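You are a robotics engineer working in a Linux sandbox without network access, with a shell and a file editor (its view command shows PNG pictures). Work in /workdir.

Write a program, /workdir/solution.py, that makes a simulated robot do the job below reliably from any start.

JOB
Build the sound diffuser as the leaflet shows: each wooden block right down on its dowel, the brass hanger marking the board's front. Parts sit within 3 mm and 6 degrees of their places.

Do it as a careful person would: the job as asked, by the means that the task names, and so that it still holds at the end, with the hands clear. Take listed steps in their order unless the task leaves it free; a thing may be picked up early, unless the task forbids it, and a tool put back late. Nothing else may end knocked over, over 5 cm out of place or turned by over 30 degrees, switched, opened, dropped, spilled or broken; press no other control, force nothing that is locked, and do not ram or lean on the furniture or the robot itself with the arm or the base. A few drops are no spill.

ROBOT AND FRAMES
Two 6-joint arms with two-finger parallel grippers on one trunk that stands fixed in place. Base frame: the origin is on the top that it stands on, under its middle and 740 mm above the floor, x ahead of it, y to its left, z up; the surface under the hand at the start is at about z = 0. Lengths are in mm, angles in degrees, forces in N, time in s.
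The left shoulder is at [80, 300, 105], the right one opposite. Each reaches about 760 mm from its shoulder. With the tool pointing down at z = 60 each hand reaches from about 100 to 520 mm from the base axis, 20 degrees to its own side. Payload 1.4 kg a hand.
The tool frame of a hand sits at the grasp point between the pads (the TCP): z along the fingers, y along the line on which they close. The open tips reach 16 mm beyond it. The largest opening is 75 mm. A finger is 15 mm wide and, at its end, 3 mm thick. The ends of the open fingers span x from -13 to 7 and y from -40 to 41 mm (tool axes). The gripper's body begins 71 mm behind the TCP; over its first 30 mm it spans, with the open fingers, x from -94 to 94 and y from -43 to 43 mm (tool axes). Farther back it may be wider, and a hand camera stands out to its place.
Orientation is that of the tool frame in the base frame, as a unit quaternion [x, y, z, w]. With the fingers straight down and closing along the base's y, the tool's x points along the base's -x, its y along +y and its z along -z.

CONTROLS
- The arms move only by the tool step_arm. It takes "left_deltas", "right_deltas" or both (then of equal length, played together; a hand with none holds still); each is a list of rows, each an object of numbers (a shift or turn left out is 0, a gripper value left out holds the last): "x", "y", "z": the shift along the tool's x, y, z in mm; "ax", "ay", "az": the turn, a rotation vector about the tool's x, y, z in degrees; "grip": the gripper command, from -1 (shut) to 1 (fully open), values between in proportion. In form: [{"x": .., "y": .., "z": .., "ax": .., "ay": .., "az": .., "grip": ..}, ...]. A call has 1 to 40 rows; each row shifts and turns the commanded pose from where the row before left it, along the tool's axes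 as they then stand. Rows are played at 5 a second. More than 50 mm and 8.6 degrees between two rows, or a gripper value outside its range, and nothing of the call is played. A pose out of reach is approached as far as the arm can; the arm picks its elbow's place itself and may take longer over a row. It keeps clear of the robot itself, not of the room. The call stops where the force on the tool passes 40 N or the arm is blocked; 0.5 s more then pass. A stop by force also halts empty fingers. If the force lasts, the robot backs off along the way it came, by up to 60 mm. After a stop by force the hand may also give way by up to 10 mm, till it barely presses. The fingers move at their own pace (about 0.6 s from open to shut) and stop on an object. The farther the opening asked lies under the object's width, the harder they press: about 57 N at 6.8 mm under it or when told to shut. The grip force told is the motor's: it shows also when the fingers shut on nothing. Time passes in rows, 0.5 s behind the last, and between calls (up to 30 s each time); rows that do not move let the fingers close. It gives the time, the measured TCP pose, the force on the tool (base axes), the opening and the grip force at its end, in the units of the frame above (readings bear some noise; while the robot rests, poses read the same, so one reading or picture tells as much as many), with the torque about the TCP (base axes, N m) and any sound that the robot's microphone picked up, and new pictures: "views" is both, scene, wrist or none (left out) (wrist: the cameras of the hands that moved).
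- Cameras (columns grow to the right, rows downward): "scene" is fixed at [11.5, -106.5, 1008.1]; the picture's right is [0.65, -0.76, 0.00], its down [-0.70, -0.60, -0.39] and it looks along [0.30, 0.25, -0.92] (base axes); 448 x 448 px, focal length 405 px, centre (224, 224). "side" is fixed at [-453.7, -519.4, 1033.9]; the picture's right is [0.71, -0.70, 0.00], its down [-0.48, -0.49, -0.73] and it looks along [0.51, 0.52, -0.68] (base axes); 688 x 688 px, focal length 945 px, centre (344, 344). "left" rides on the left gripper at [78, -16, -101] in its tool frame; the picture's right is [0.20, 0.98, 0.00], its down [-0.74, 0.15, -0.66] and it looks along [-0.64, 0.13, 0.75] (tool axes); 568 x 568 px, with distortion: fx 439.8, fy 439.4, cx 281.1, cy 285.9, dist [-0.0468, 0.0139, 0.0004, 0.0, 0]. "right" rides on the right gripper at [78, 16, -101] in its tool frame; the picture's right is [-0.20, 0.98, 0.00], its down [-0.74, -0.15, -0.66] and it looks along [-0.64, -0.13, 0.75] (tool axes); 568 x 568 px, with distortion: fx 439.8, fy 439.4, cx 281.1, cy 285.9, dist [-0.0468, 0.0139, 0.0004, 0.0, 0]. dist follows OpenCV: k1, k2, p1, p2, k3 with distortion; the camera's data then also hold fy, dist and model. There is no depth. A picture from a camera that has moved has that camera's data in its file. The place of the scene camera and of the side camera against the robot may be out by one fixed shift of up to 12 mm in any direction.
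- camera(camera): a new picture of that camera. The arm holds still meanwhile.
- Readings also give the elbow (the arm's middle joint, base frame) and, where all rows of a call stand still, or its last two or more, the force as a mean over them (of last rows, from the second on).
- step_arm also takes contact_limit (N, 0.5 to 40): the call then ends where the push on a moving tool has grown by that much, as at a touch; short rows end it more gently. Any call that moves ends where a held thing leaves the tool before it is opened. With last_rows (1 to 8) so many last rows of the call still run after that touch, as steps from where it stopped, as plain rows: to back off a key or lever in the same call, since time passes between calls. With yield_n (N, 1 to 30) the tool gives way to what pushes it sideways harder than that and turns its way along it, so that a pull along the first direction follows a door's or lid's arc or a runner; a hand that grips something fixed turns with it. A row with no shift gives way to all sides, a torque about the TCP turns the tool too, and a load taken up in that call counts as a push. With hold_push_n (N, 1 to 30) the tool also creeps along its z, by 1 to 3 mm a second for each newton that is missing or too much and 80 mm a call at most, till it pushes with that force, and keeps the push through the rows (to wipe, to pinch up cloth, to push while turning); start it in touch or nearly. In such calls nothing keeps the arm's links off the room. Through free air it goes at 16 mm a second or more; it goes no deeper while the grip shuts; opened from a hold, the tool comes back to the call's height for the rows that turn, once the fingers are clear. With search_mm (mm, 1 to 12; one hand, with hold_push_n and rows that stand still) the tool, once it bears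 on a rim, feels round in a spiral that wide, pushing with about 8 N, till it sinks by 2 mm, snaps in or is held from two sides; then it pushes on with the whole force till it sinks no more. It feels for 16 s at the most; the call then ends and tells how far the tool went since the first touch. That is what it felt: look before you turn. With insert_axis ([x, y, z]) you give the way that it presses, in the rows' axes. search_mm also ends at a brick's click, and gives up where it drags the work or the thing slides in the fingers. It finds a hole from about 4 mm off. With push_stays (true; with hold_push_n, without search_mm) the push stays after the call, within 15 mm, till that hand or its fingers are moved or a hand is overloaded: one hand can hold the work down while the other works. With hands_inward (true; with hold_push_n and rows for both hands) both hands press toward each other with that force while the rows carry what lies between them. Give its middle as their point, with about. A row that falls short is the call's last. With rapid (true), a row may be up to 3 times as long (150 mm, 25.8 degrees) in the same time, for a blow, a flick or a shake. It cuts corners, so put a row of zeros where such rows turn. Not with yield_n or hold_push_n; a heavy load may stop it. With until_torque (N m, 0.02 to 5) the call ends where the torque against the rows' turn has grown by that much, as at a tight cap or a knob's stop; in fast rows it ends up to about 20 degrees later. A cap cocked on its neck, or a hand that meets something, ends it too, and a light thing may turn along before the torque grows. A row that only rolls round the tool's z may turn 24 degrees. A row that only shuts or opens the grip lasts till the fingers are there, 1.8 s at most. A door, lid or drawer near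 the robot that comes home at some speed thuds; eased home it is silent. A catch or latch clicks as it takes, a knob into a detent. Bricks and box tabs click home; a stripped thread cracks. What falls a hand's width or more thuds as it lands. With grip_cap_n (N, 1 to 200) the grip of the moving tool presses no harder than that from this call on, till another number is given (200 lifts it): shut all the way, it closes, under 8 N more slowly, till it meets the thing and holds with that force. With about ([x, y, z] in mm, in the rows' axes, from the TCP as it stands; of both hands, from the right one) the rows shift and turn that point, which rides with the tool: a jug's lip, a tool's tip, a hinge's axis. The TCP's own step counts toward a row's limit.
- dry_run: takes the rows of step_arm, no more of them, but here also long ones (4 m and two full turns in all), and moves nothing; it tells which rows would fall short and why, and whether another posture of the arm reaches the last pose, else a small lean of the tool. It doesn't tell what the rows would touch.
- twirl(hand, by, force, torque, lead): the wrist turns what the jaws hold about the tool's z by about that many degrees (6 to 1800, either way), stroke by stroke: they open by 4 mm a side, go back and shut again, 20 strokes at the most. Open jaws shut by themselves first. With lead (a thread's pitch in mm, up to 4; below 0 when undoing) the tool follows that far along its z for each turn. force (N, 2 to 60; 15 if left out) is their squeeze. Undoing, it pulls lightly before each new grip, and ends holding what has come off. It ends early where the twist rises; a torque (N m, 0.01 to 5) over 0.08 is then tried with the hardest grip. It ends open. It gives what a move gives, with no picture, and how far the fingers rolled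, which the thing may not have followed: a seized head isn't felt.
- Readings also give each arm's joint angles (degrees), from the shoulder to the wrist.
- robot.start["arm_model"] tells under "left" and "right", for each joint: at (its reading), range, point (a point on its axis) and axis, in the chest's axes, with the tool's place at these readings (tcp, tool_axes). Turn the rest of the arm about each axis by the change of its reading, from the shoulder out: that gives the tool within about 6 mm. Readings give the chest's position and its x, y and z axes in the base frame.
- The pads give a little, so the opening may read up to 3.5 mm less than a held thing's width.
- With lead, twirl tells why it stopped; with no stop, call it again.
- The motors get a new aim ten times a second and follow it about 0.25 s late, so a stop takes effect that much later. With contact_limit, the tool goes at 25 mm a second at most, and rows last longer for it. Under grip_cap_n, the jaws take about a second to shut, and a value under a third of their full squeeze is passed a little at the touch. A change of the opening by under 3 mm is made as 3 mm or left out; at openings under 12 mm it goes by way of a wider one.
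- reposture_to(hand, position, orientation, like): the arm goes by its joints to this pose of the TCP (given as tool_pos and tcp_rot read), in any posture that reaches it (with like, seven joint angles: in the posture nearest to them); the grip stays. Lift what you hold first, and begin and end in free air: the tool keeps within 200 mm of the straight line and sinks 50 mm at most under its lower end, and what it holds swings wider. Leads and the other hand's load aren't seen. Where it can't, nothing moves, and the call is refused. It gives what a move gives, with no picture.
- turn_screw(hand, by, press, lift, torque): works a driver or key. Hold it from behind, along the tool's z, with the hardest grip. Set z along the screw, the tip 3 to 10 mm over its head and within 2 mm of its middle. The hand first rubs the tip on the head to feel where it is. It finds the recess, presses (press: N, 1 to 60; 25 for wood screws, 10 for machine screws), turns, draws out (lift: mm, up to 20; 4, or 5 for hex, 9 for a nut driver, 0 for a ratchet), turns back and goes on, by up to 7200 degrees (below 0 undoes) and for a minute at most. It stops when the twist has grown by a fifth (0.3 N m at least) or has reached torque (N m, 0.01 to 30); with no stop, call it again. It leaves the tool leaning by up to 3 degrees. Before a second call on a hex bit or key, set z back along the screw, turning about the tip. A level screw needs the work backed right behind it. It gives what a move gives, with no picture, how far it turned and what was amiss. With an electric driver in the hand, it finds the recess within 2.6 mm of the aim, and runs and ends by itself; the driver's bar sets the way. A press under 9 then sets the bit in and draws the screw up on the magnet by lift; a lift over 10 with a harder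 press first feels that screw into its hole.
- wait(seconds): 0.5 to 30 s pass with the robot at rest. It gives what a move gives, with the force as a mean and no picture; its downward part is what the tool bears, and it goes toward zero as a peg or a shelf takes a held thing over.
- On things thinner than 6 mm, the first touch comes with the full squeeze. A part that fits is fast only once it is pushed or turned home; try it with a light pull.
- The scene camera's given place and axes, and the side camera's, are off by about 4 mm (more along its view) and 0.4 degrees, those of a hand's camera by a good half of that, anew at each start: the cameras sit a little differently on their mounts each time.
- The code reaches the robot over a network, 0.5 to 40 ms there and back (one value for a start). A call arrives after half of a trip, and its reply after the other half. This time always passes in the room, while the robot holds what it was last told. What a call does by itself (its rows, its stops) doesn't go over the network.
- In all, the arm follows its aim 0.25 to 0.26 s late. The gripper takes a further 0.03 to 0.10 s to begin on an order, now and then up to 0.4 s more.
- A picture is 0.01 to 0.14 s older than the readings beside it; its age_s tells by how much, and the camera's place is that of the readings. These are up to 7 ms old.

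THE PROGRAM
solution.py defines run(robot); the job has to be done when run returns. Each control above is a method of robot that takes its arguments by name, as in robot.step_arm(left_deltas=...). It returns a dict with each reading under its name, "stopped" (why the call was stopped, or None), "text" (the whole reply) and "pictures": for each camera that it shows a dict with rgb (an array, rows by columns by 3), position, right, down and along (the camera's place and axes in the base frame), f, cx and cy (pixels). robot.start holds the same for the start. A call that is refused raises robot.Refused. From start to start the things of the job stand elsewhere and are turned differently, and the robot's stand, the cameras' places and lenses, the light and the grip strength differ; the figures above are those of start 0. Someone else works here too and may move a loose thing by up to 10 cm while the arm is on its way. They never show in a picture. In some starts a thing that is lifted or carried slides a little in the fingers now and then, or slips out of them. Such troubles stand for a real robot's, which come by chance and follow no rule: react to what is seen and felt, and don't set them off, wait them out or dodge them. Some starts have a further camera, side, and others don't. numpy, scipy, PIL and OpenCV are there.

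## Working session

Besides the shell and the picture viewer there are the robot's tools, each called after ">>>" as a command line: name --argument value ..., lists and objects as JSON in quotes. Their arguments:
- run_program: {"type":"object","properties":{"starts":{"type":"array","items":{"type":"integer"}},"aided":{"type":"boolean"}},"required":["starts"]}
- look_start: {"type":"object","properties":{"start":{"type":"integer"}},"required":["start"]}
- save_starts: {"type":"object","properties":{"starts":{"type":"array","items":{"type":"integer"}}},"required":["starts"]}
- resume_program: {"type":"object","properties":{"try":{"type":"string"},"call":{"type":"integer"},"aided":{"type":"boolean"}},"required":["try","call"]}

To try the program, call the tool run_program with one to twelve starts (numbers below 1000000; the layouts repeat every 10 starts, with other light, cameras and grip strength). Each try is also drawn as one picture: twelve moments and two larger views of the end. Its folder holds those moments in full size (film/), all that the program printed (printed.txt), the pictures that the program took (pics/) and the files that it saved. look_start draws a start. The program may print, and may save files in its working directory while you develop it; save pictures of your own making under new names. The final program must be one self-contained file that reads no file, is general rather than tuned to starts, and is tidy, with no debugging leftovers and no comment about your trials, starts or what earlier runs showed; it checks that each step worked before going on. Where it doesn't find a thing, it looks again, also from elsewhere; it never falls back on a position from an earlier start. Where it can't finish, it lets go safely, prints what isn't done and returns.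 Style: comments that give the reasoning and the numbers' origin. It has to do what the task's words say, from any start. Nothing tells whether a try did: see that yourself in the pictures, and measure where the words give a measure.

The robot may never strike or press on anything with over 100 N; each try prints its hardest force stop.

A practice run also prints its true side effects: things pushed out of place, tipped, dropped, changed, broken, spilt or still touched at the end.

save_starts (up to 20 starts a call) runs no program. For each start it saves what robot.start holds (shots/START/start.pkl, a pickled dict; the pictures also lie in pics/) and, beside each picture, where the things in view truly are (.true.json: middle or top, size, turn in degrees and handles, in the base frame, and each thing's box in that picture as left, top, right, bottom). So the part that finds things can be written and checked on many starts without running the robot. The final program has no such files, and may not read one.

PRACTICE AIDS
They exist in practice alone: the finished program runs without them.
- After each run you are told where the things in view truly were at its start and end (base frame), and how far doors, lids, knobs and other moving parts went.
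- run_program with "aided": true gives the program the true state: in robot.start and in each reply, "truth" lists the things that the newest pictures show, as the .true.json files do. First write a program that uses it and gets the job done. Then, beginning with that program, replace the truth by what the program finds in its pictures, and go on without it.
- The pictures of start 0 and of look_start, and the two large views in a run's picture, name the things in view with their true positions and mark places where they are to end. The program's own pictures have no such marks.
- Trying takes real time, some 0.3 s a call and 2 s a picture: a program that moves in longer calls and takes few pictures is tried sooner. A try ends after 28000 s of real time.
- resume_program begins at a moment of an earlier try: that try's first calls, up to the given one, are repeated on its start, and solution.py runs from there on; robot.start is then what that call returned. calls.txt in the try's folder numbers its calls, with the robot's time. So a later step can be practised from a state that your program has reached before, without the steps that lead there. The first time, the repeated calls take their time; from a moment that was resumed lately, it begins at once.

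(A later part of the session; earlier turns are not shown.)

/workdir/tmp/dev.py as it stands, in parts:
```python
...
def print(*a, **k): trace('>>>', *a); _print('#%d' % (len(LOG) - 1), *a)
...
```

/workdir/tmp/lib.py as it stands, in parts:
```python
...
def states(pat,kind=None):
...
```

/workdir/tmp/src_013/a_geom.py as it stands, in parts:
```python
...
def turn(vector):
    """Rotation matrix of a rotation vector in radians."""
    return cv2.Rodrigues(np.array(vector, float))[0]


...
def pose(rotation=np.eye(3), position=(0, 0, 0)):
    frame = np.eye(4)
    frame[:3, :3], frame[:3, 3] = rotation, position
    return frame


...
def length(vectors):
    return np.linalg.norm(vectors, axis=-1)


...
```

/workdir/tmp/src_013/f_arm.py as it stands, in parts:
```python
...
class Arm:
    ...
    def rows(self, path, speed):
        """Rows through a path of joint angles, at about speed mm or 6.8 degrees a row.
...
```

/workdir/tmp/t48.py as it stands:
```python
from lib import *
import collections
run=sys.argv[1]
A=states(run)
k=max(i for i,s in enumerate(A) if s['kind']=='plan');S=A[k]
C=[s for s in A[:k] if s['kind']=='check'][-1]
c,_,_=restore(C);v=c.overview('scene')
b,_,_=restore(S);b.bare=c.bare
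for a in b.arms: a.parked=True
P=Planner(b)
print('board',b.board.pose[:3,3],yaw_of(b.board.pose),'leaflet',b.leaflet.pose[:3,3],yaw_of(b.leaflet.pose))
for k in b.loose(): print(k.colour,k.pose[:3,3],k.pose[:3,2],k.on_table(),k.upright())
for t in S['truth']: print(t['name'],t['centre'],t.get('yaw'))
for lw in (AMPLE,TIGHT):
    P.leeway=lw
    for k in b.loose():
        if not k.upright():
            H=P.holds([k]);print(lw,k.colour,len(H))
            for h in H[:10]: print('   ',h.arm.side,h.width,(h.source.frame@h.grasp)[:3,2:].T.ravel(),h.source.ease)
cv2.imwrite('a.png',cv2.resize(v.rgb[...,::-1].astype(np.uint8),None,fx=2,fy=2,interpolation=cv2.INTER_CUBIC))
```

```bash
cd /workdir && awk '/DROP table black/{f=1} f' runs/013_start14/trace.txt | grep -v "^  #[0-9]* t" | cut -c1-200 | head -60; cd tmp; rm -f a.png; OMP_NUM_THREADS=1 python3 t48.py 013_start14 | tail -5
```

```text
DROP table black [454.9 -38.4  95.1]
>>> Looking again: dropped for practice: table black
  #407 check _996/0.77 a111/0.87 [-0.3 -0.8  0. ]
LOOKOUT [474.9 -77.4  17.5] 1 ('right', array([ 392.6, -124.9,  173.7]), 30)
  #411 look 195 0.82 fits 1 jump [-0.9  0.2  0.3  0.1 -0.  -0. ]
  #411 search 2.3s ['black[476. -76.  18.] ax[-3.9  9.2  0. ]'] all
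LOOKOUT [459.1 -35.5  17.5] 2 ('left', array([459.1,  59.5, 142.4]), -90)
  #417 look 278 0.81 fits 1 jump [ 0.5  0.6  0.1  0.1 -0.   0. ]
     hole True [458.  -36.3  17.5] [-3.8  9.2 -0. ]
     anchor black[475. -77.  18.] ax[ 3.8 -9.2  0. ] hk 111 0.77 [ -1.4  -1.    0.  166.   69.5  -0. ]
MOVE black[ 399. -144.   45.] left lean 42 lift 36 ease 12 15 (0, 0) w35 cpu 1.7 dry 0/2
  #422 look 86 0.93 fits 1 jump [-0.6 -0.3 -1.2  0.   0.1 -0. ]
     anchor black[ 398. -145.   45.] 58 0.95 [-1.  -0.5  0.2  0.  -0.  -0.2]
  #423 check _366/0.76 a17/0.96 a0/0.00 [-0.6 -0.7  0.1]
  #430 look 0 0.00 fits 5 jump [0. 0. 0. 0. 0. 0.] load 50 0.93 [25.5 -0.4 39.4  0.7 41.7 -0.2]
     press (8, 14) True [ 0.5  0.8  5.9 -0.3 -0.1  0.2] [ 0.3  0.7 -8.7 -0.   0.3  0.3]
     press (8, 14) True [ 0.7  0.2  4.7  0.1 -0.1 -0.1] [-0.5  0.8 -8.3  0.1  0.3 -0.2]
  #438 look 54 0.77 fits 1 jump [ 0.3 -0.3  1.9 -0.1 -0.1 -0. ] load 50 0.94 [25.5 -0.4 39.3  0.8 42.2 -0.3]
     press (8, 14) True [ 1.4  0.3  6.7 -0.4  0.3  0.2] [ 1.2 -1.1 -6.8 -0.2  0.3  0. ]
     press (8, 14) True [-0.7 -0.6  3.7  0.1 -0.2 -0.1] [-0.1 -0.1 -8.2 -0.1 -0.3 -0.1]
     press (5, 12, 20) True [-0.1 -0.1  4.9 -0.1 -0.3 -0.1] [-0.3  0.4 -0.6 -0.4 -0.6 -0.2]
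  #447 look 116 0.79 fits 1 jump [ 0.4  0.5 -0.4  0.   0.   0.1]
     anchor black(0, 0) ax[ 0. -0. 10.] stray hk 58 0.95 [ 0.  -0.5  0.   0.2  0.3 -0.1]
>>> Looking again: no black block can be taken to its place
  #450 check _1028/0.77 [-0.2 -0.8  0. ]
LOOKOUT [474.9 -77.3  17.5] 1 ('right', array([ 421.2, -108.3,  173.8]), 30)
  #454 look 115 0.84 fits 1 jump [ 0.2  0.1  0.3 -0.  -0.  -0. ]
  #454 search 2.2s ['black[476. -76.  18.] ax[-3.9  9.2  0. ]'] all
LOOKOUT [458.7 -35.5  17.5] 2 ('left', array([442.6,  24.4, 142.4]), -76)
  #460 look 145 0.87 fits 1 jump [-0.2  0.6 -0.1  0.1  0.  -0. ]
     hole True [458.1 -36.2  17.5] [-3.8  9.2 -0. ]
     anchor black[475. -77.  17.] ax[ 3.8 -9.2  0. ] hk 82 0.88 [ -0.9  -0.8  -0.  166.   69.5  -0. ]
>>> Looking again: no black block can be taken to its place
  #463 check _1030/0.78 [-0.  -0.7 -0.1]
LOOKOUT [475.4 -77.6  17.5] 1 ('left', array([408.2, -10.4, 173.6]), -45)
  #467 look 21 0.93 fits 1 jump [ 0.2 -0.1  0.  -0.1 -0.   0. ]
     hole True [458.  -36.4  17.5] [-3.9  9.2 -0. ]
  #467 search 2.6s ['black[475. -77.  18.] ax[ 3.9 -9.2  0. ] hk'] all
>>> Looking again: no black block can be taken to its place
  #470 check _1030/0.77 [-0.  -0.5  0. ]
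LOOKOUT [474.8 -77.4  17.5] 1 ('left', array([392.6, -29.9, 173.7]), -30)
  #474 look 38 0.87 fits 1 jump [-0.1 -0.1  0.1  0.  -0.  -0. ]
     hole True [458.3 -36.3  17.5] [-3.8  9.2 -0. ]
  #474 search 2.2s ['black[475. -77.  18.] ax[ 3.8 -9.2  0. ] hk'] all
>>> Looking again: no black block can be taken to its place
  #477 check _1030/0.77 [ 0.1 -0.3 -0. ]
  #480 look 851 0.77 fits 1 jump [-0.1  1.2 -0.  -0.2 -0.2  0. ]
  #483 look 738 0.80 fits 1 jump [ 0.5 -0.6  0.3  0.1  0.3 -0.1]
  #486 look 746 0.79 fits 1 jump [-1.3 -1.4 -0.2 -0.2  0.  -0.2]
LOOKOUT [475.4 -77.6  17.5] 1 ('right', array([ 408.2, -144.8,  173.7]), 45)
  #492 look 198 0.85 fits 1 jump [-0.  -0.5 -0.5 -0.1  0.  -0.1]
  #492 search 2.4s ['black[476. -77.  18.] ax[-3.9  9.2  0. ]'] all
LOOKOUT [459.  -35.7  17.5] 2 ('right', array([ 518.5, -209.3,  142.4]), 112)
  #496 look 520 0.80 fits 1 jump [-0.3  0.8 -0.1  0.2  0.1  0.1]
     hole False [ 492.2 -117.7   17.6] [ 3.8 -9.2  0. ]
     anchor black[475. -77.  18.] ax[ 3.8 -9.2  0. ] hk 111 0.69 [ -1.3  -0.    0.  165.9  69.9  -0. ]
>>> Looking again: no black block can be taken to its place
  #499 check _1030/0.77 [-0.  -0.5 -0.2]
LOOKOUT [475.3 -77.4  17.5] 1 ('right', array([ 444.3, -131.1,  173.7]), 62)
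  #503 look 171 0.86 fits 1 jump [ 0.2 -0.2  0.3 -0.  -0.1 -0.1]
blue diffuser block [342.0, 40.0, 52.0] -90.0
black diffuser block [473.0, -70.0, 18.0] -157.0
white piano key [304.0, 422.0, 8.0] -89.0
Leeway(room=4, play=15) black 0
Leeway(room=2, play=9) black 0
```

View /workdir/tmp/a.png

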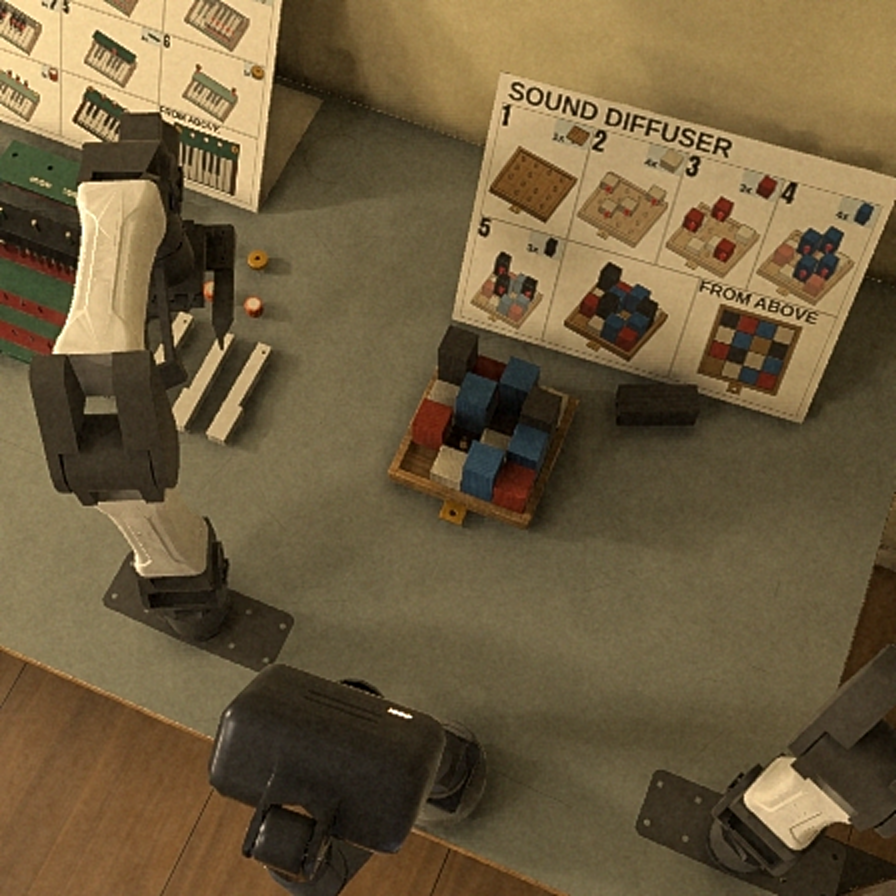

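```bash
cd /workdir && ls runs | sed 's/_start.*//' | uniq -c | tr '\n' ' '; echo; for f in $(grep -l "slipped out" runs/*/trace.txt); do echo "== $f"; grep -B5 -A14 "slipped out" $f | grep -E "MOVE|slipped|search|  #[0-9]+ t" | cut -c1-150 | awk '/slipped/{s=1} !s{print} s&&/search/{print; exit}' | tail -4; done
```

```text
      1 002       1 003       1 006       4 007      12 008      12 009      10 011       3 012      12 013 
== runs/009_start24/trace.txt
  #339 t525.8 l n1 [155.6 127.2  93.2] F [-0.3 -1.1 -1.4] w 50.2   
  #340 t527.3 l n1 [155.7 127.1  93.1] F [0.9 0.  0.7] w 34.3   
  #341 t529.3 l n21 [156.5 129.4 194.4] F [0.2 0.3 0.1] w 0.0  stopped in row 5 (left hand): the held thing left the tool; the comman 
  #344 search 2.5s ['black[382.  50.  63.]'] all
== runs/009_start30/trace.txt
  #322 t503.6 l n1 [ 161.4 -151.8   85.9] F [ 0.7 -4.   0.4] w 50.2   
  #323 t505.0 l n1 [ 160.5 -151.6   86.3] F [ 0.4 -1.  -0.4] w 34.2   
  #324 t507.3 l n19 [ 189.6 -133.3  189.9] F [-0.2 -0.2 -0.1] w 0.0  stopped in row 6 (left hand): the held thing left the tool; the comman 
  #327 search 1.5s ['black[ 35. 231.  44.]'] all
== runs/011_start0/trace.txt
  #182 t377.8 r n2 [217.5 -68.6  36.8] F [ 0.  -0.3  0.7] w 50.2 {'contact_limit': 18.0}  
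  #183 t379.2 r n1 [218.3 -69.4  35.6] F [ 0.7 -0.5  1.4] w 34.2   
  #184 t383.1 r n26 [180.3  43.3  93.7] F [0.3 1.5 0.4] w 0.0  stopped in row 17 (right hand): the held thing left the tool; the comm 
  #189 search 1.8s ['red[172.  59.  17.] ax[ 3.4  9.4 -0. ] hk'] all
== runs/011_start1/trace.txt
  #319 t697.7 r n1 [176.2   9.8  29.2] F [0.1 0.1 1.1] w 50.4   
  #320 t699.2 r n1 [176.4   9.7  29.2] F [0.5 0.6 0.9] w 34.0   
  #321 t705.1 r n27 [163.8 -92.6  83.5] F [ 1.9 -0.5  1.5] w 0.0  stopped in row 27 (right hand): the held thing left the tool; the comm 
  #326 search 3.0s ['blue[188. -34.  17.] ax[3.8 9.3 0. ]'] all
== runs/011_start8/trace.txt
  #421 t791.0 l n3 [144.9 -28.8  84.7] F [0.3 0.6 0.9] w 50.2 {'contact_limit': 18.0}  
  #422 t792.0 l n1 [145.5 -29.1  84.7] F [-1.8  2.3  0.1] w 34.2   
  #423 t794.2 l n14 [182.1 -13.2 206.8] F [ 0.6 -0.5  0.6] w 0.0  stopped in row 6 (left hand): the held thing left the tool; the comman 
  #428 search 20.6s ['black[181.  51.  17.] ax[ 6.1  7.9 -0. ] hk'] all
== runs/013_start1/trace.txt
  #416 t715.2 l n2 [165.8 -72.6  68.5] F [-0.7 -0.1  0.4] w 50.0 {'contact_limit': 18.0}  
  #417 t716.7 l n1 [166.5 -72.3  67.4] F [ 0.9 -3.6  3.4] w 34.0   
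  #419 t719.0 l n21 [179.7 -67.5 170.1] F [-0.7  0.   0.1] w 0.0  stopped in row 6 (left hand): the held thing left the tool; the comman 
  #427 search 14.5s ['blue[189. -38.  34.] ax[4.8 7.4 4.7] stray'] all
== runs/013_start8/trace.txt
  #122 t147.8 l n1 [437.7 168.4  48.8] F [0.1 0.  0.6] w 50.2   
  #123 t148.7 l n1 [437.5 168.4  48. ] F [ 1.  -0.2  1.7] w 34.2   
  #125 t153.5 l n18 [142.8  31.6  90.2] F [0.1 0.2 0.7] w 0.0  stopped in row 18 (left hand): the held thing left the tool; the comma 
  #133 search 1.2s ['blue[152.  38.  34.]'] all
```

```bash
cd /workdir && awk '/#12[0-9] /{f=1} /#20[0-9] /{exit} f' runs/013_start3/trace.txt | cut -c1-200; echo; awk '/#34[5-9] /{f=1} /#37[5-9] /{exit} f' runs/013_start2/trace.txt | cut -c1-200
```

```text
  #121 t198.6 l n9 [256.3 356.7 154.2] F [0.8 0.7 0.1] w 74.4   
  #122 look 160 0.82 fits 1 jump [ 0.3  0.2  0.1  0.  -0.1  0. ]
  #122 search 16.0s ['white[529. 359. 106.] ax[3.8 0.5 9.3] stray'] all
LOOKOUT [533.5 359.7 118.4] 2 ('left', array([533.5, 421.7, 161. ]), -93)
  #125 t220.1 l n16 [535.9 420.7 162.2] F [1.8 1.  2.8] w 74.4   
  #126 look 104 0.49 fits 5 jump [-0.6  1.3 -2.   0.   0.2  0. ]
  #126 search 17.1s [] LACKING
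     anchor white[529. 359. 106.] ax[3.8 0.5 9.3] stray 66 0.24 [0. 0. 0. 0. 0. 0.]
>>> Looking again: the white block is not where it was
  #128 t245.6 l n24 [287.1 399.6 150.2] F [2.1 0.8 0.8] w 74.4   
  #129 check _798/0.74 d81/0.87 d81/0.83 d81/0.88 u96/0.90 u96/0.94 u96/0.87 u96/0.92 a111/0.89 a111/0.91 a111/0.81 [ 0.2 -0.2  0.1]
LOOKOUT [206.3 311.9  17.5] 1 None
LOOKOUT [295.6 336.   90. ] 1 ('left', array([251.8, 292.1, 155.3]), 45)
  #132 t254.6 l n5 [257.1 292.4 154.7] F [2.  0.1 1.3] w 74.4   
  #133 look 163 0.90 fits 1 jump [ 0.5 -0.8  1.  -0.1 -0.1 -0.1]
     hole True [206.9 312.3  26. ] [ 0. -0. 10.]
  #133 search 10.9s ['white[207. 312.  13.] ax[ -0.   0. -10.] hk'] all
MOVE white[207. 312.  13.] ax[ -0.   0. -10.] hk left lean 140 lift 37 ease 8 7 (array([160. ,  40. ,  20.9]), np.float64(-0.0)) w35 cpu 13.9 dry 0/4
  #139 t283.4 l n15 [213.8 318.4  64.7] F [0.4 0.7 0.9] w 49.6   
  #140 look 64 0.80 fits 1 jump [ 0.5  1.4 -1.1  0.   0.   0. ]
     hole True [206.1 311.4  26.1] [ 0. -0. 10.]
     anchor white[206. 311.  13.] ax[ -0.   0. -10.] hk 52 0.77 [-0.8 -0.9  0.1  0.   0.  -0.8]
  #141 check _798/0.74 d81/0.86 d81/0.85 d81/0.84 u96/0.84 u96/0.95 u96/0.86 u96/0.92 a111/0.87 a111/0.90 a111/0.81 i40/0.88 [ 0.2 -0.3 -0. ]
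  #142 t285.2 l n2 [212.5 316.2  49.7] F [0.  1.4 1.2] w 49.6   
  #143 t286.7 l n2 [212.  316.3  37.1] F [-0.5  2.5  9.8] w 49.3 {'contact_limit': 18.0}  
  #144 t287.4 l n1 [214.2 315.2  36.6] F [-4.6  3.3 21.3] w 49.0   
  #145 t288.2 l n1 [212.9 315.2  35.4] F [-5.   1.7 26. ] w 49.0   
  #146 t288.9 l n1 [212.3 314.2  35.3] F [-6.8  3.  30.9] w 49.0   
  #147 t289.7 l n1 [212.1 314.1  35. ] F [-7.   3.4 36.3] w 49.0   
>>> Looking again: the fingers met something on the way down
  #149 t294.0 l n18 [282.8 388.7 114. ] F [-1.1 -0.4 -1.1] w 49.6   
  #150 t296.5 l n10 [227.7 341.5 124.9] F [2.1 0.5 0.2] w 49.6   
>>> Looking again: the arm was stopped on its way
  #152 t298.9 l n9 [281.4 397.3 155.7] F [-1.4 -0.4 -0.9] w 49.6   
  #153 check _798/0.74 d81/0.86 d81/0.85 d81/0.84 u96/0.90 u96/0.95 u96/0.87 u96/0.91 a111/0.89 a111/0.91 a111/0.79 i52/0.86 [ 0.2 -0.2  0.1]
  #155 t303.3 l n15 [278.8 134.9 147.8] F [-1.3  2.3 -1.8] w 74.4   
  #156 look 814 0.80 fits 1 jump [-0.1  0.7  0.5 -0.   0.1  0.1]
  #158 t306.1 l n9 [261.8  86.9 134.9] F [ 0.3  0.1 -0.4] w 74.4   
  #159 look 755 0.85 fits 1 jump [-0.1 -0.3 -0.3  0.   0.  -0.1]
  #161 t310.8 l n18 [324.3 138.9 134.4] F [ 1.5 -1.2  0.7] w 74.4   
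  #162 look 792 0.83 fits 1 jump [-1.1 -1.6 -0.  -0.1  0.  -0. ]
MOVE white[206. 311.  13.] ax[ -0.   0. -10.] hk left lean 140 lift 37 ease 8 7 (array([160. ,  40. ,  20.9]), np.float64(-0.0)) w35 cpu 13.7 dry 0/4
  #168 t328.0 l n11 [209.5 308.2  64.7] F [-0.1  0.6  1. ] w 49.6   
  #169 look 69 0.88 fits 1 jump [ 1.3  0.9 -0.4  0.  -0.2 -0. ]
     hole True [206.5 311.9  26.1] [ 0. -0. 10.]
     anchor white[206. 312.  13.] ax[ -0.   0. -10.] hk 32 0.97 [ 0.3  0.5  0.  -0.   0.   0.1]
  #170 check _711/0.74 d81/0.83 d81/0.84 d81/0.87 u96/0.90 u96/0.95 u96/0.86 u96/0.91 a111/0.86 a111/0.88 a111/0.80 i0/0.00 [ 0.1 -0.4  0. ]
  #171 t329.6 l n2 [210.  308.5  50.1] F [ 0.4 -0.1  0.7] w 49.6   
  #172 t331.1 l n2 [210.1 309.4  26.6] F [0.7 0.4 1.1] w 49.6 {'contact_limit': 18.0}  
  #173 t332.6 l n1 [209.1 309.7  25.8] F [ 0.2 -0.3  0. ] w 34.4   
  #175 t338.0 l n24 [175.1  50.2  52.8] F [-0.4  0.   0.3] w 34.4   
  #176 look 49 0.95 fits 2 jump [ 1.5 -0.3 -0.5  0.  -0.1  0. ] load 19 0.91 [ -3.    0.1  12.5   0.3 139.1  -0. ]
  #177 t341.2 l n2 [172.1  49.7  35.7] F [ 0.9 -0.4  0. ] w 34.4   
  #178 t342.2 l n2 [172.3  48.6  31.2] F [1.  0.7 4.4] w 34.4   
     press (4, 12) True [ 0.5 -0.2  4.2 -0.  -0.2 -0.1] [ 0.7 -1.3 -0.3 -0.4 -0.   0.1]
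  #179 t343.6 l n1 [172.1  48.9  31.6] F [-1.3  0.8 -0.1] w 46.5   
  #180 t344.7 l n3 [171.8  48.6  60.3] F [-0.5  0.7 -0.6] w 46.5   
  #181 look 113 0.86 fits 1 jump [ 0.6  0.   0.  -0.   0.1 -0.1]
     hole True [177.9  56.3  17.5] [7.  7.1 0.1]
     anchor white[169.  47.  17.] ax[-7.  -7.1 -0.1] hk 52 0.82 [ 3.3  3.8 -0.   0.  -0.   0.1]
MOVE white[169.  47.  17.] ax[-7.  -7.1 -0.1] hk left lean 70 lift 32 ease 13 5 (array([220. , -40. ,  18.2]), np.float64(1.0)) w35 cpu 7.8 dry 0/2
  #185 t356.4 l n14 [172.5  49.9  77.2] F [0.4 4.5 0.6] w 50.5   
  #186 look 172 0.85 fits 1 jump [-1.6 -1.6 -1.   0.   0.2  0.1]
     anchor white[169.  48.  17.] ax[-7.  -7.1 -0.1] hk 52 0.91 [ 0.   0.8  0.  -0.   0.   0.1]
  #187 check _656/0.74 d81/0.83 d81/0.83 d46/0.82 u96/0.89 u96/0.94 u96/0.85 u96/0.92 a111/0.87 a111/0.87 a111/0.83 i0/0.00 [ 1.1 -0.2  0. ]
  #188 t358.2 l n2 [173.1  50.7  59.7] F [ 0.   2.4 -0.3] w 50.5   
  #189 t359.4 l n2 [174.2  50.9  42.3] F [ 0.7 -3.9  0.5] w 50.5 {'contact_limit': 18.0}  
  #190 t360.4 l n1 [175.3  51.5  41.3] F [-0.3  0.2  1. ] w 34.4   
  #192 t366.7 l n28 [214.8 -22.2  48.3] F [-0.2  0.   1.2] w 34.4   
  #193 look 284 0.79 fits 1 jump [-0.6  0.6  0.1  0.2 -0.  -0.1] load 40 0.89 [-3.4  0.  19.9  0.2 69.2 -0.4]
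  #194 t368.2 l n2 [216.  -24.7  32.7] F [-1.2  0.7  2.6] w 34.4   
  #195 t369.1 l n2 [216.9 -26.8  28.4] F [-1.4 -0.4  1.4] w 34.4   
     press (4, 12) True [ 0.3 -0.1  4.1  0.2 -0.1  0.2] [ 1.3 -2.1 -0.2 -0.8 -0.4  0.2]
  #196 t369.9 l n1 [217.  -26.7  28.4] F [-0.1 -0.5  1.8] w 46.2   
  #197 t370.8 l n2 [215.8 -24.2  48.9] F [ 0.5 -1.  -3.1] w 46.2   
  #198 look 382 0.73 fits 1 jump [-0.1  0.1 -0.4  0.  -0.   0. ]
     hole False [ 278.2 -119.2   66.2] [-7.5  6.6  0.7]
  #198 search 19.9s ['white[ 288. -128.   65.] ax[-7.5  6.6  0.7] stray hk'] all
     anchor white[218. -39.  13.] 66 0.45 [0. 0. 0. 0. 0. 0.]
>>> Looking again: the white block is not where it was

  #345 t504.0 l n3 [365.1  47.8  93.3] F [ 1.8 -1.1  0.7] w 34.0   
     press (8, 14) True [-0.2 -0.   4.2 -0.   0.1  0.5] [-0.   0.2 -7.  -0.3 -0.2  0.2]
  #346 t505.2 l n2 [364.7  47.8  87. ] F [-4.8  4.8 -2.8] w 34.0   
     press (5, 12, 20) True [-0.   0.2  6.1 -0.3 -0.2  0.2] [-0.4  0.3 -0.3 -0.1 -0.1 -0.2]
  #347 t507.0 l n1 [364.5  47.5  87.4] F [ 0.1 -0.4  0. ] w 46.2   
  #348 t508.1 l n3 [366.5  47.3 114.8] F [-6.5  5.6 -3.6] w 46.2   
  #349 look 420 0.82 fits 1 jump [ 0.2 -0.   0.1 -0.  -0.1 -0. ]
     anchor blue(2, 3) ax[-0.1 -0.  10. ] stray hk 59 0.84 [-0.5  0.1  0.6  0.2 -0.5  0.6]
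MOVE blue[325. 275.  18.] ax[1.8 9.8 0. ] hk left lean 50 lift 40 ease 9 15 (array([220.,   0.,  34.]), np.float64(1.0)) w35 cpu 6.8 dry 0/2
  #353 t520.7 l n23 [334.3 265.6  71.6] F [-3.5 -1.6  0.3] w 50.2   
  #354 look 170 0.80 fits 1 jump [ 0.9 -0.2  0.2 -0.1 -0.1 -0. ]
     anchor blue[324. 276.  18.] ax[ 1.8  9.8 -0. ] hk 80 0.79 [-0.8  0.5  0.  -0.   0.   0.2]
  #355 check _953/0.77 a111/0.81 a111/0.88 a111/0.81 u59/0.88 [-0.1 -0.3 -0.3]
  #356 t522.3 l n2 [333.1 267.5  55.9] F [-0.4 -0.1  0.9] w 50.2   
  #357 t523.9 l n2 [333.6 267.5  35.8] F [-0.8  1.   5.4] w 50.0 {'contact_limit': 18.0}  
  #358 t524.7 l n1 [333.8 267.   35.4] F [-0.1  0.3  9. ] w 50.0   
  #359 t525.4 l n1 [334.7 267.3  34.5] F [ 2.4  1.1 12.4] w 50.0   
  #360 t526.2 l n1 [334.7 267.8  34.3] F [ 2.9  2.7 16.4] w 50.0   
  #361 t526.9 l n1 [334.5 267.4  34.1] F [ 3.4  1.7 18.7] w 50.0   
>>> Looking again: the fingers met something on the way down
  #363 t531.0 l n17 [285.  388.  125.5] F [1.  0.9 0.3] w 50.2   
  #364 check _953/0.76 a111/0.85 a111/0.87 a111/0.81 u96/0.87 [-0.  -0.3 -0.3]
MOVE blue[324. 276.  18.] ax[ 1.8  9.8 -0. ] hk left lean -60 lift 44 ease 14 7 (array([260., -40.,  34.]), np.float64(1.0)) w35 cpu 17.9 dry 0/2
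  #368 t555.8 l n28 [336.  292.6  74.1] F [0.1 0.6 0.8] w 50.2   
  #369 look 547 0.76 fits 1 jump [-0.4  0.6 -0.1  0.   0.1  0.1]
     hole False [330.7 309.   17.5] [1.8 9.8 0. ]
     anchor blue[325. 276.  17.] ax[1.8 9.8 0. ] hk 96 0.71 [ 0.5 -0.3 -0.   0.  -0.  -0. ]
  #370 check _953/0.76 a111/0.86 a111/0.86 a111/0.80 u83/0.84 [-0.  -0.2 -0.3]
  #371 t557.6 l n2 [338.3 290.   55.9] F [4.7 2.1 1.8] w 50.2   
  #372 t559.3 l n2 [337.1 288.6  26.7] F [-3.2 -0.3  0.1] w 50.2 {'contact_limit': 18.0}  
  #373 t560.3 l n1 [336.1 289.5  26.1] F [-2.  -0.5  0. ] w 34.0   
```

```bash
cd /workdir && ls runs/013_start3/pics | tr '\n' ' ' | cut -c1-900; cat tmp/mont.py; cd tmp; rm -f a.png; cat > t49.py <<'EOF'
from lib import *
ims=[]
for run,ns in(('013_start3',(140,141)),('013_start2',(354,355))):
    for S in states(run):
        if S['n'] in ns and S['file']:
            im=cv2.imread(S['file']);ims.append(cv2.resize(im,(600,600),interpolation=cv2.INTER_CUBIC));print(S['file'])
cv2.imwrite('a.png',(255*(np.vstack([np.hstack(ims[:2]),np.hstack(ims[2:4])])/255)**.7).astype(np.uint8))
EOF
OMP_NUM_THREADS=1 python3 t49.py
```

```text
000_left.json 000_left.png 000_right.json 000_right.png 000_scene.json 000_scene.png 000_side.json 000_side.png 005_scene.json 005_scene.png 009_left.json 009_left.png 013_left.json 013_left.png 016_left.json 016_left.png 023_right.json 023_right.png 027_right.json 027_right.png 031_right.json 031_right.png 041_left.json 041_left.png 042_scene.json 042_scene.png 049_left.json 049_left.png 059_left.json 059_left.png 066_left.json 066_left.png 067_scene.json 067_scene.png 074_left.json 074_left.png 082_left.json 082_left.png 088_left.json 088_left.png 089_scene.json 089_scene.png 096_left.json 096_left.png 107_left.json 107_left.png 113_left.json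 113_left.png 114_scene.json 114_scene.png 126_scene.json 126_scene.png 131_left.json 131_left.png 138_right.json 138_right.png 145_left.json 145_left.png 150_left.json 150_left.png 154_scene.json 154_scene.png 158_left.json 158_left.png 166_left.j
import cv2, numpy as np, sys
def mont(ims, cols):
    h=max(i.shape[0] for i in ims); w=max(i.shape[1] for i in ims)
    rows=(len(ims)+cols-1)//cols
    M=np.zeros((rows*h,cols*w,3),np.uint8)
    for k,i in enumerate(ims):
        M[k//cols*h:k//cols*h+i.shape[0],k%cols*w:k%cols*w+i.shape[1]]=i
    return M
/workdir/runs/013_start3/pics/166_left.png
/workdir/runs/013_start3/pics/167_scene.png
/workdir/runs/013_start2/pics/388_left.png
/workdir/runs/013_start2/pics/389_scene.png
```

View /workdir/tmp/a.png

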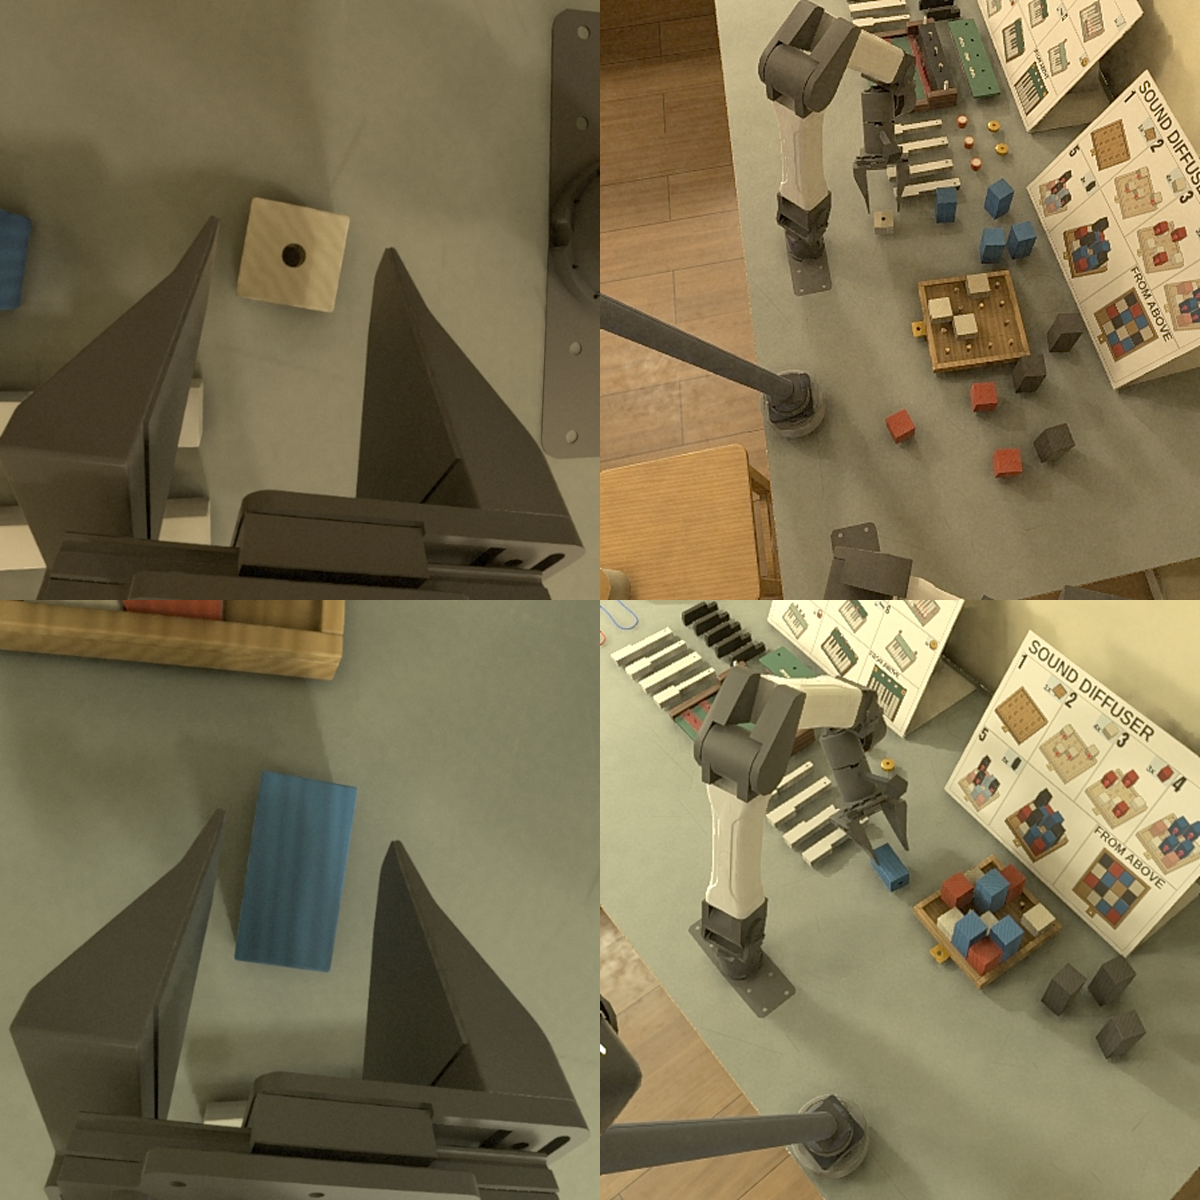

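```bash
cd /workdir/tmp; cat > t50.py <<'EOF'
from lib import *
res=[];small=[]
for d in sorted(glob.glob('/workdir/runs/01[13]_*')):
    L=pickle.load(open(d+'/log.pkl','rb'));last=L[0][2];owed=None
    for n,(name,kw,r) in enumerate(L[1:],1):
        if name=='step_arm':
            side='left' if 'left_deltas' in kw else 'right';rows=kw[side+'_deltas']
            T=pose(Rotation.from_quat(last[side+'_tcp_rot']).as_matrix(),last[side+'_tool_pos'])
            for row in rows:
                v=np.array([row.get(k,0) for k in('x','y','z','ax','ay','az')],float);T=T@pose(turn(np.radians(v[3:])),v[:3])
            short=T[:3,3]-r[side+'_tool_pos']
            if 'contact_limit' in kw: owed=[short];F=[r[side+'_contact_force']]
            elif owed is not None:
                if len(rows)==1 and 'grip' in rows[0] and 'x' not in rows[0] or len(rows)>4:
                    c=np.cumsum(owed,0);res.append((length(c).max(),length(c[0]),len(c),rows[0].get('grip')==-1,length(np.array(F)).max(),d[-12:],n));owed=None
                else: owed.append(short);F.append(r[side+'_contact_force'])
        if 'left_tool_pos' in r: last=r
res.sort(reverse=True)
print(len(res),np.percentile([r[0] for r in res],[50,90,99]))
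for r in res[:22]: print('%.1f %.1f %d %s F%.0f %s %d'%r)
EOF
OMP_NUM_THREADS=1 python3 t50.py; grep -n "settle(" ../src/*.py
```

```text
415 [ 1.38  4.42 68.28]
71.9 14.4 5 False F3 s/011_start6 112
71.8 14.4 5 False F2 s/011_start6 90
68.7 13.8 5 False F2 s/011_start6 151
68.7 14.1 5 False F1 s/011_start6 123
68.4 13.7 5 False F2 s/011_start6 140
67.6 13.6 5 False F4 s/011_start6 101
64.6 12.9 5 False F2 s/011_start6 190
64.1 12.8 5 False F2 s/011_start6 173
63.9 13.4 5 False F3 s/011_start6 162
45.6 10.3 5 False F37 s/013_start3 149
26.1 6.0 5 False F19 s/013_start2 363
10.6 1.8 4 True F7 s/011_start7 354
8.6 7.2 2 True F4 s/013_start8 495
8.5 6.1 3 True F3 s/011_start8 133
8.1 6.0 2 True F4 s/013_start4 463
7.0 2.3 4 True F7 s/013_start5 276
6.7 5.3 2 True F3 s/011_start1 199
6.3 5.1 2 True F4 s/011_start1 235
6.2 4.1 2 True F8 s/013_start4 500
6.1 5.2 2 True F8 s/013_start3 592
6.0 5.0 2 True F3 s/011_start9 45
5.6 5.6 2 True F11 s/011_start2 318
../src/f_arm.py:215:    def settle(self, goal, slop, tries=2, point=np.eye(4)):
../src/i_job.py:122:        arm.settle(backed(goal, source.lift - HOVER + 6), 2.5)
../src/i_job.py:123:        if arm.line(goal, contact_limit=TOUCH) or not arm.settle(goal, 1.5, 4):
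../src/i_job.py:154:        arm.settle(raised(frame, 5) @ inverse(arm.grasp), 3)
../src/i_job.py:175:            arm.settle(tool_for(level, 5, nudge), slop, 3, arm.grasp @ to_foot)
```

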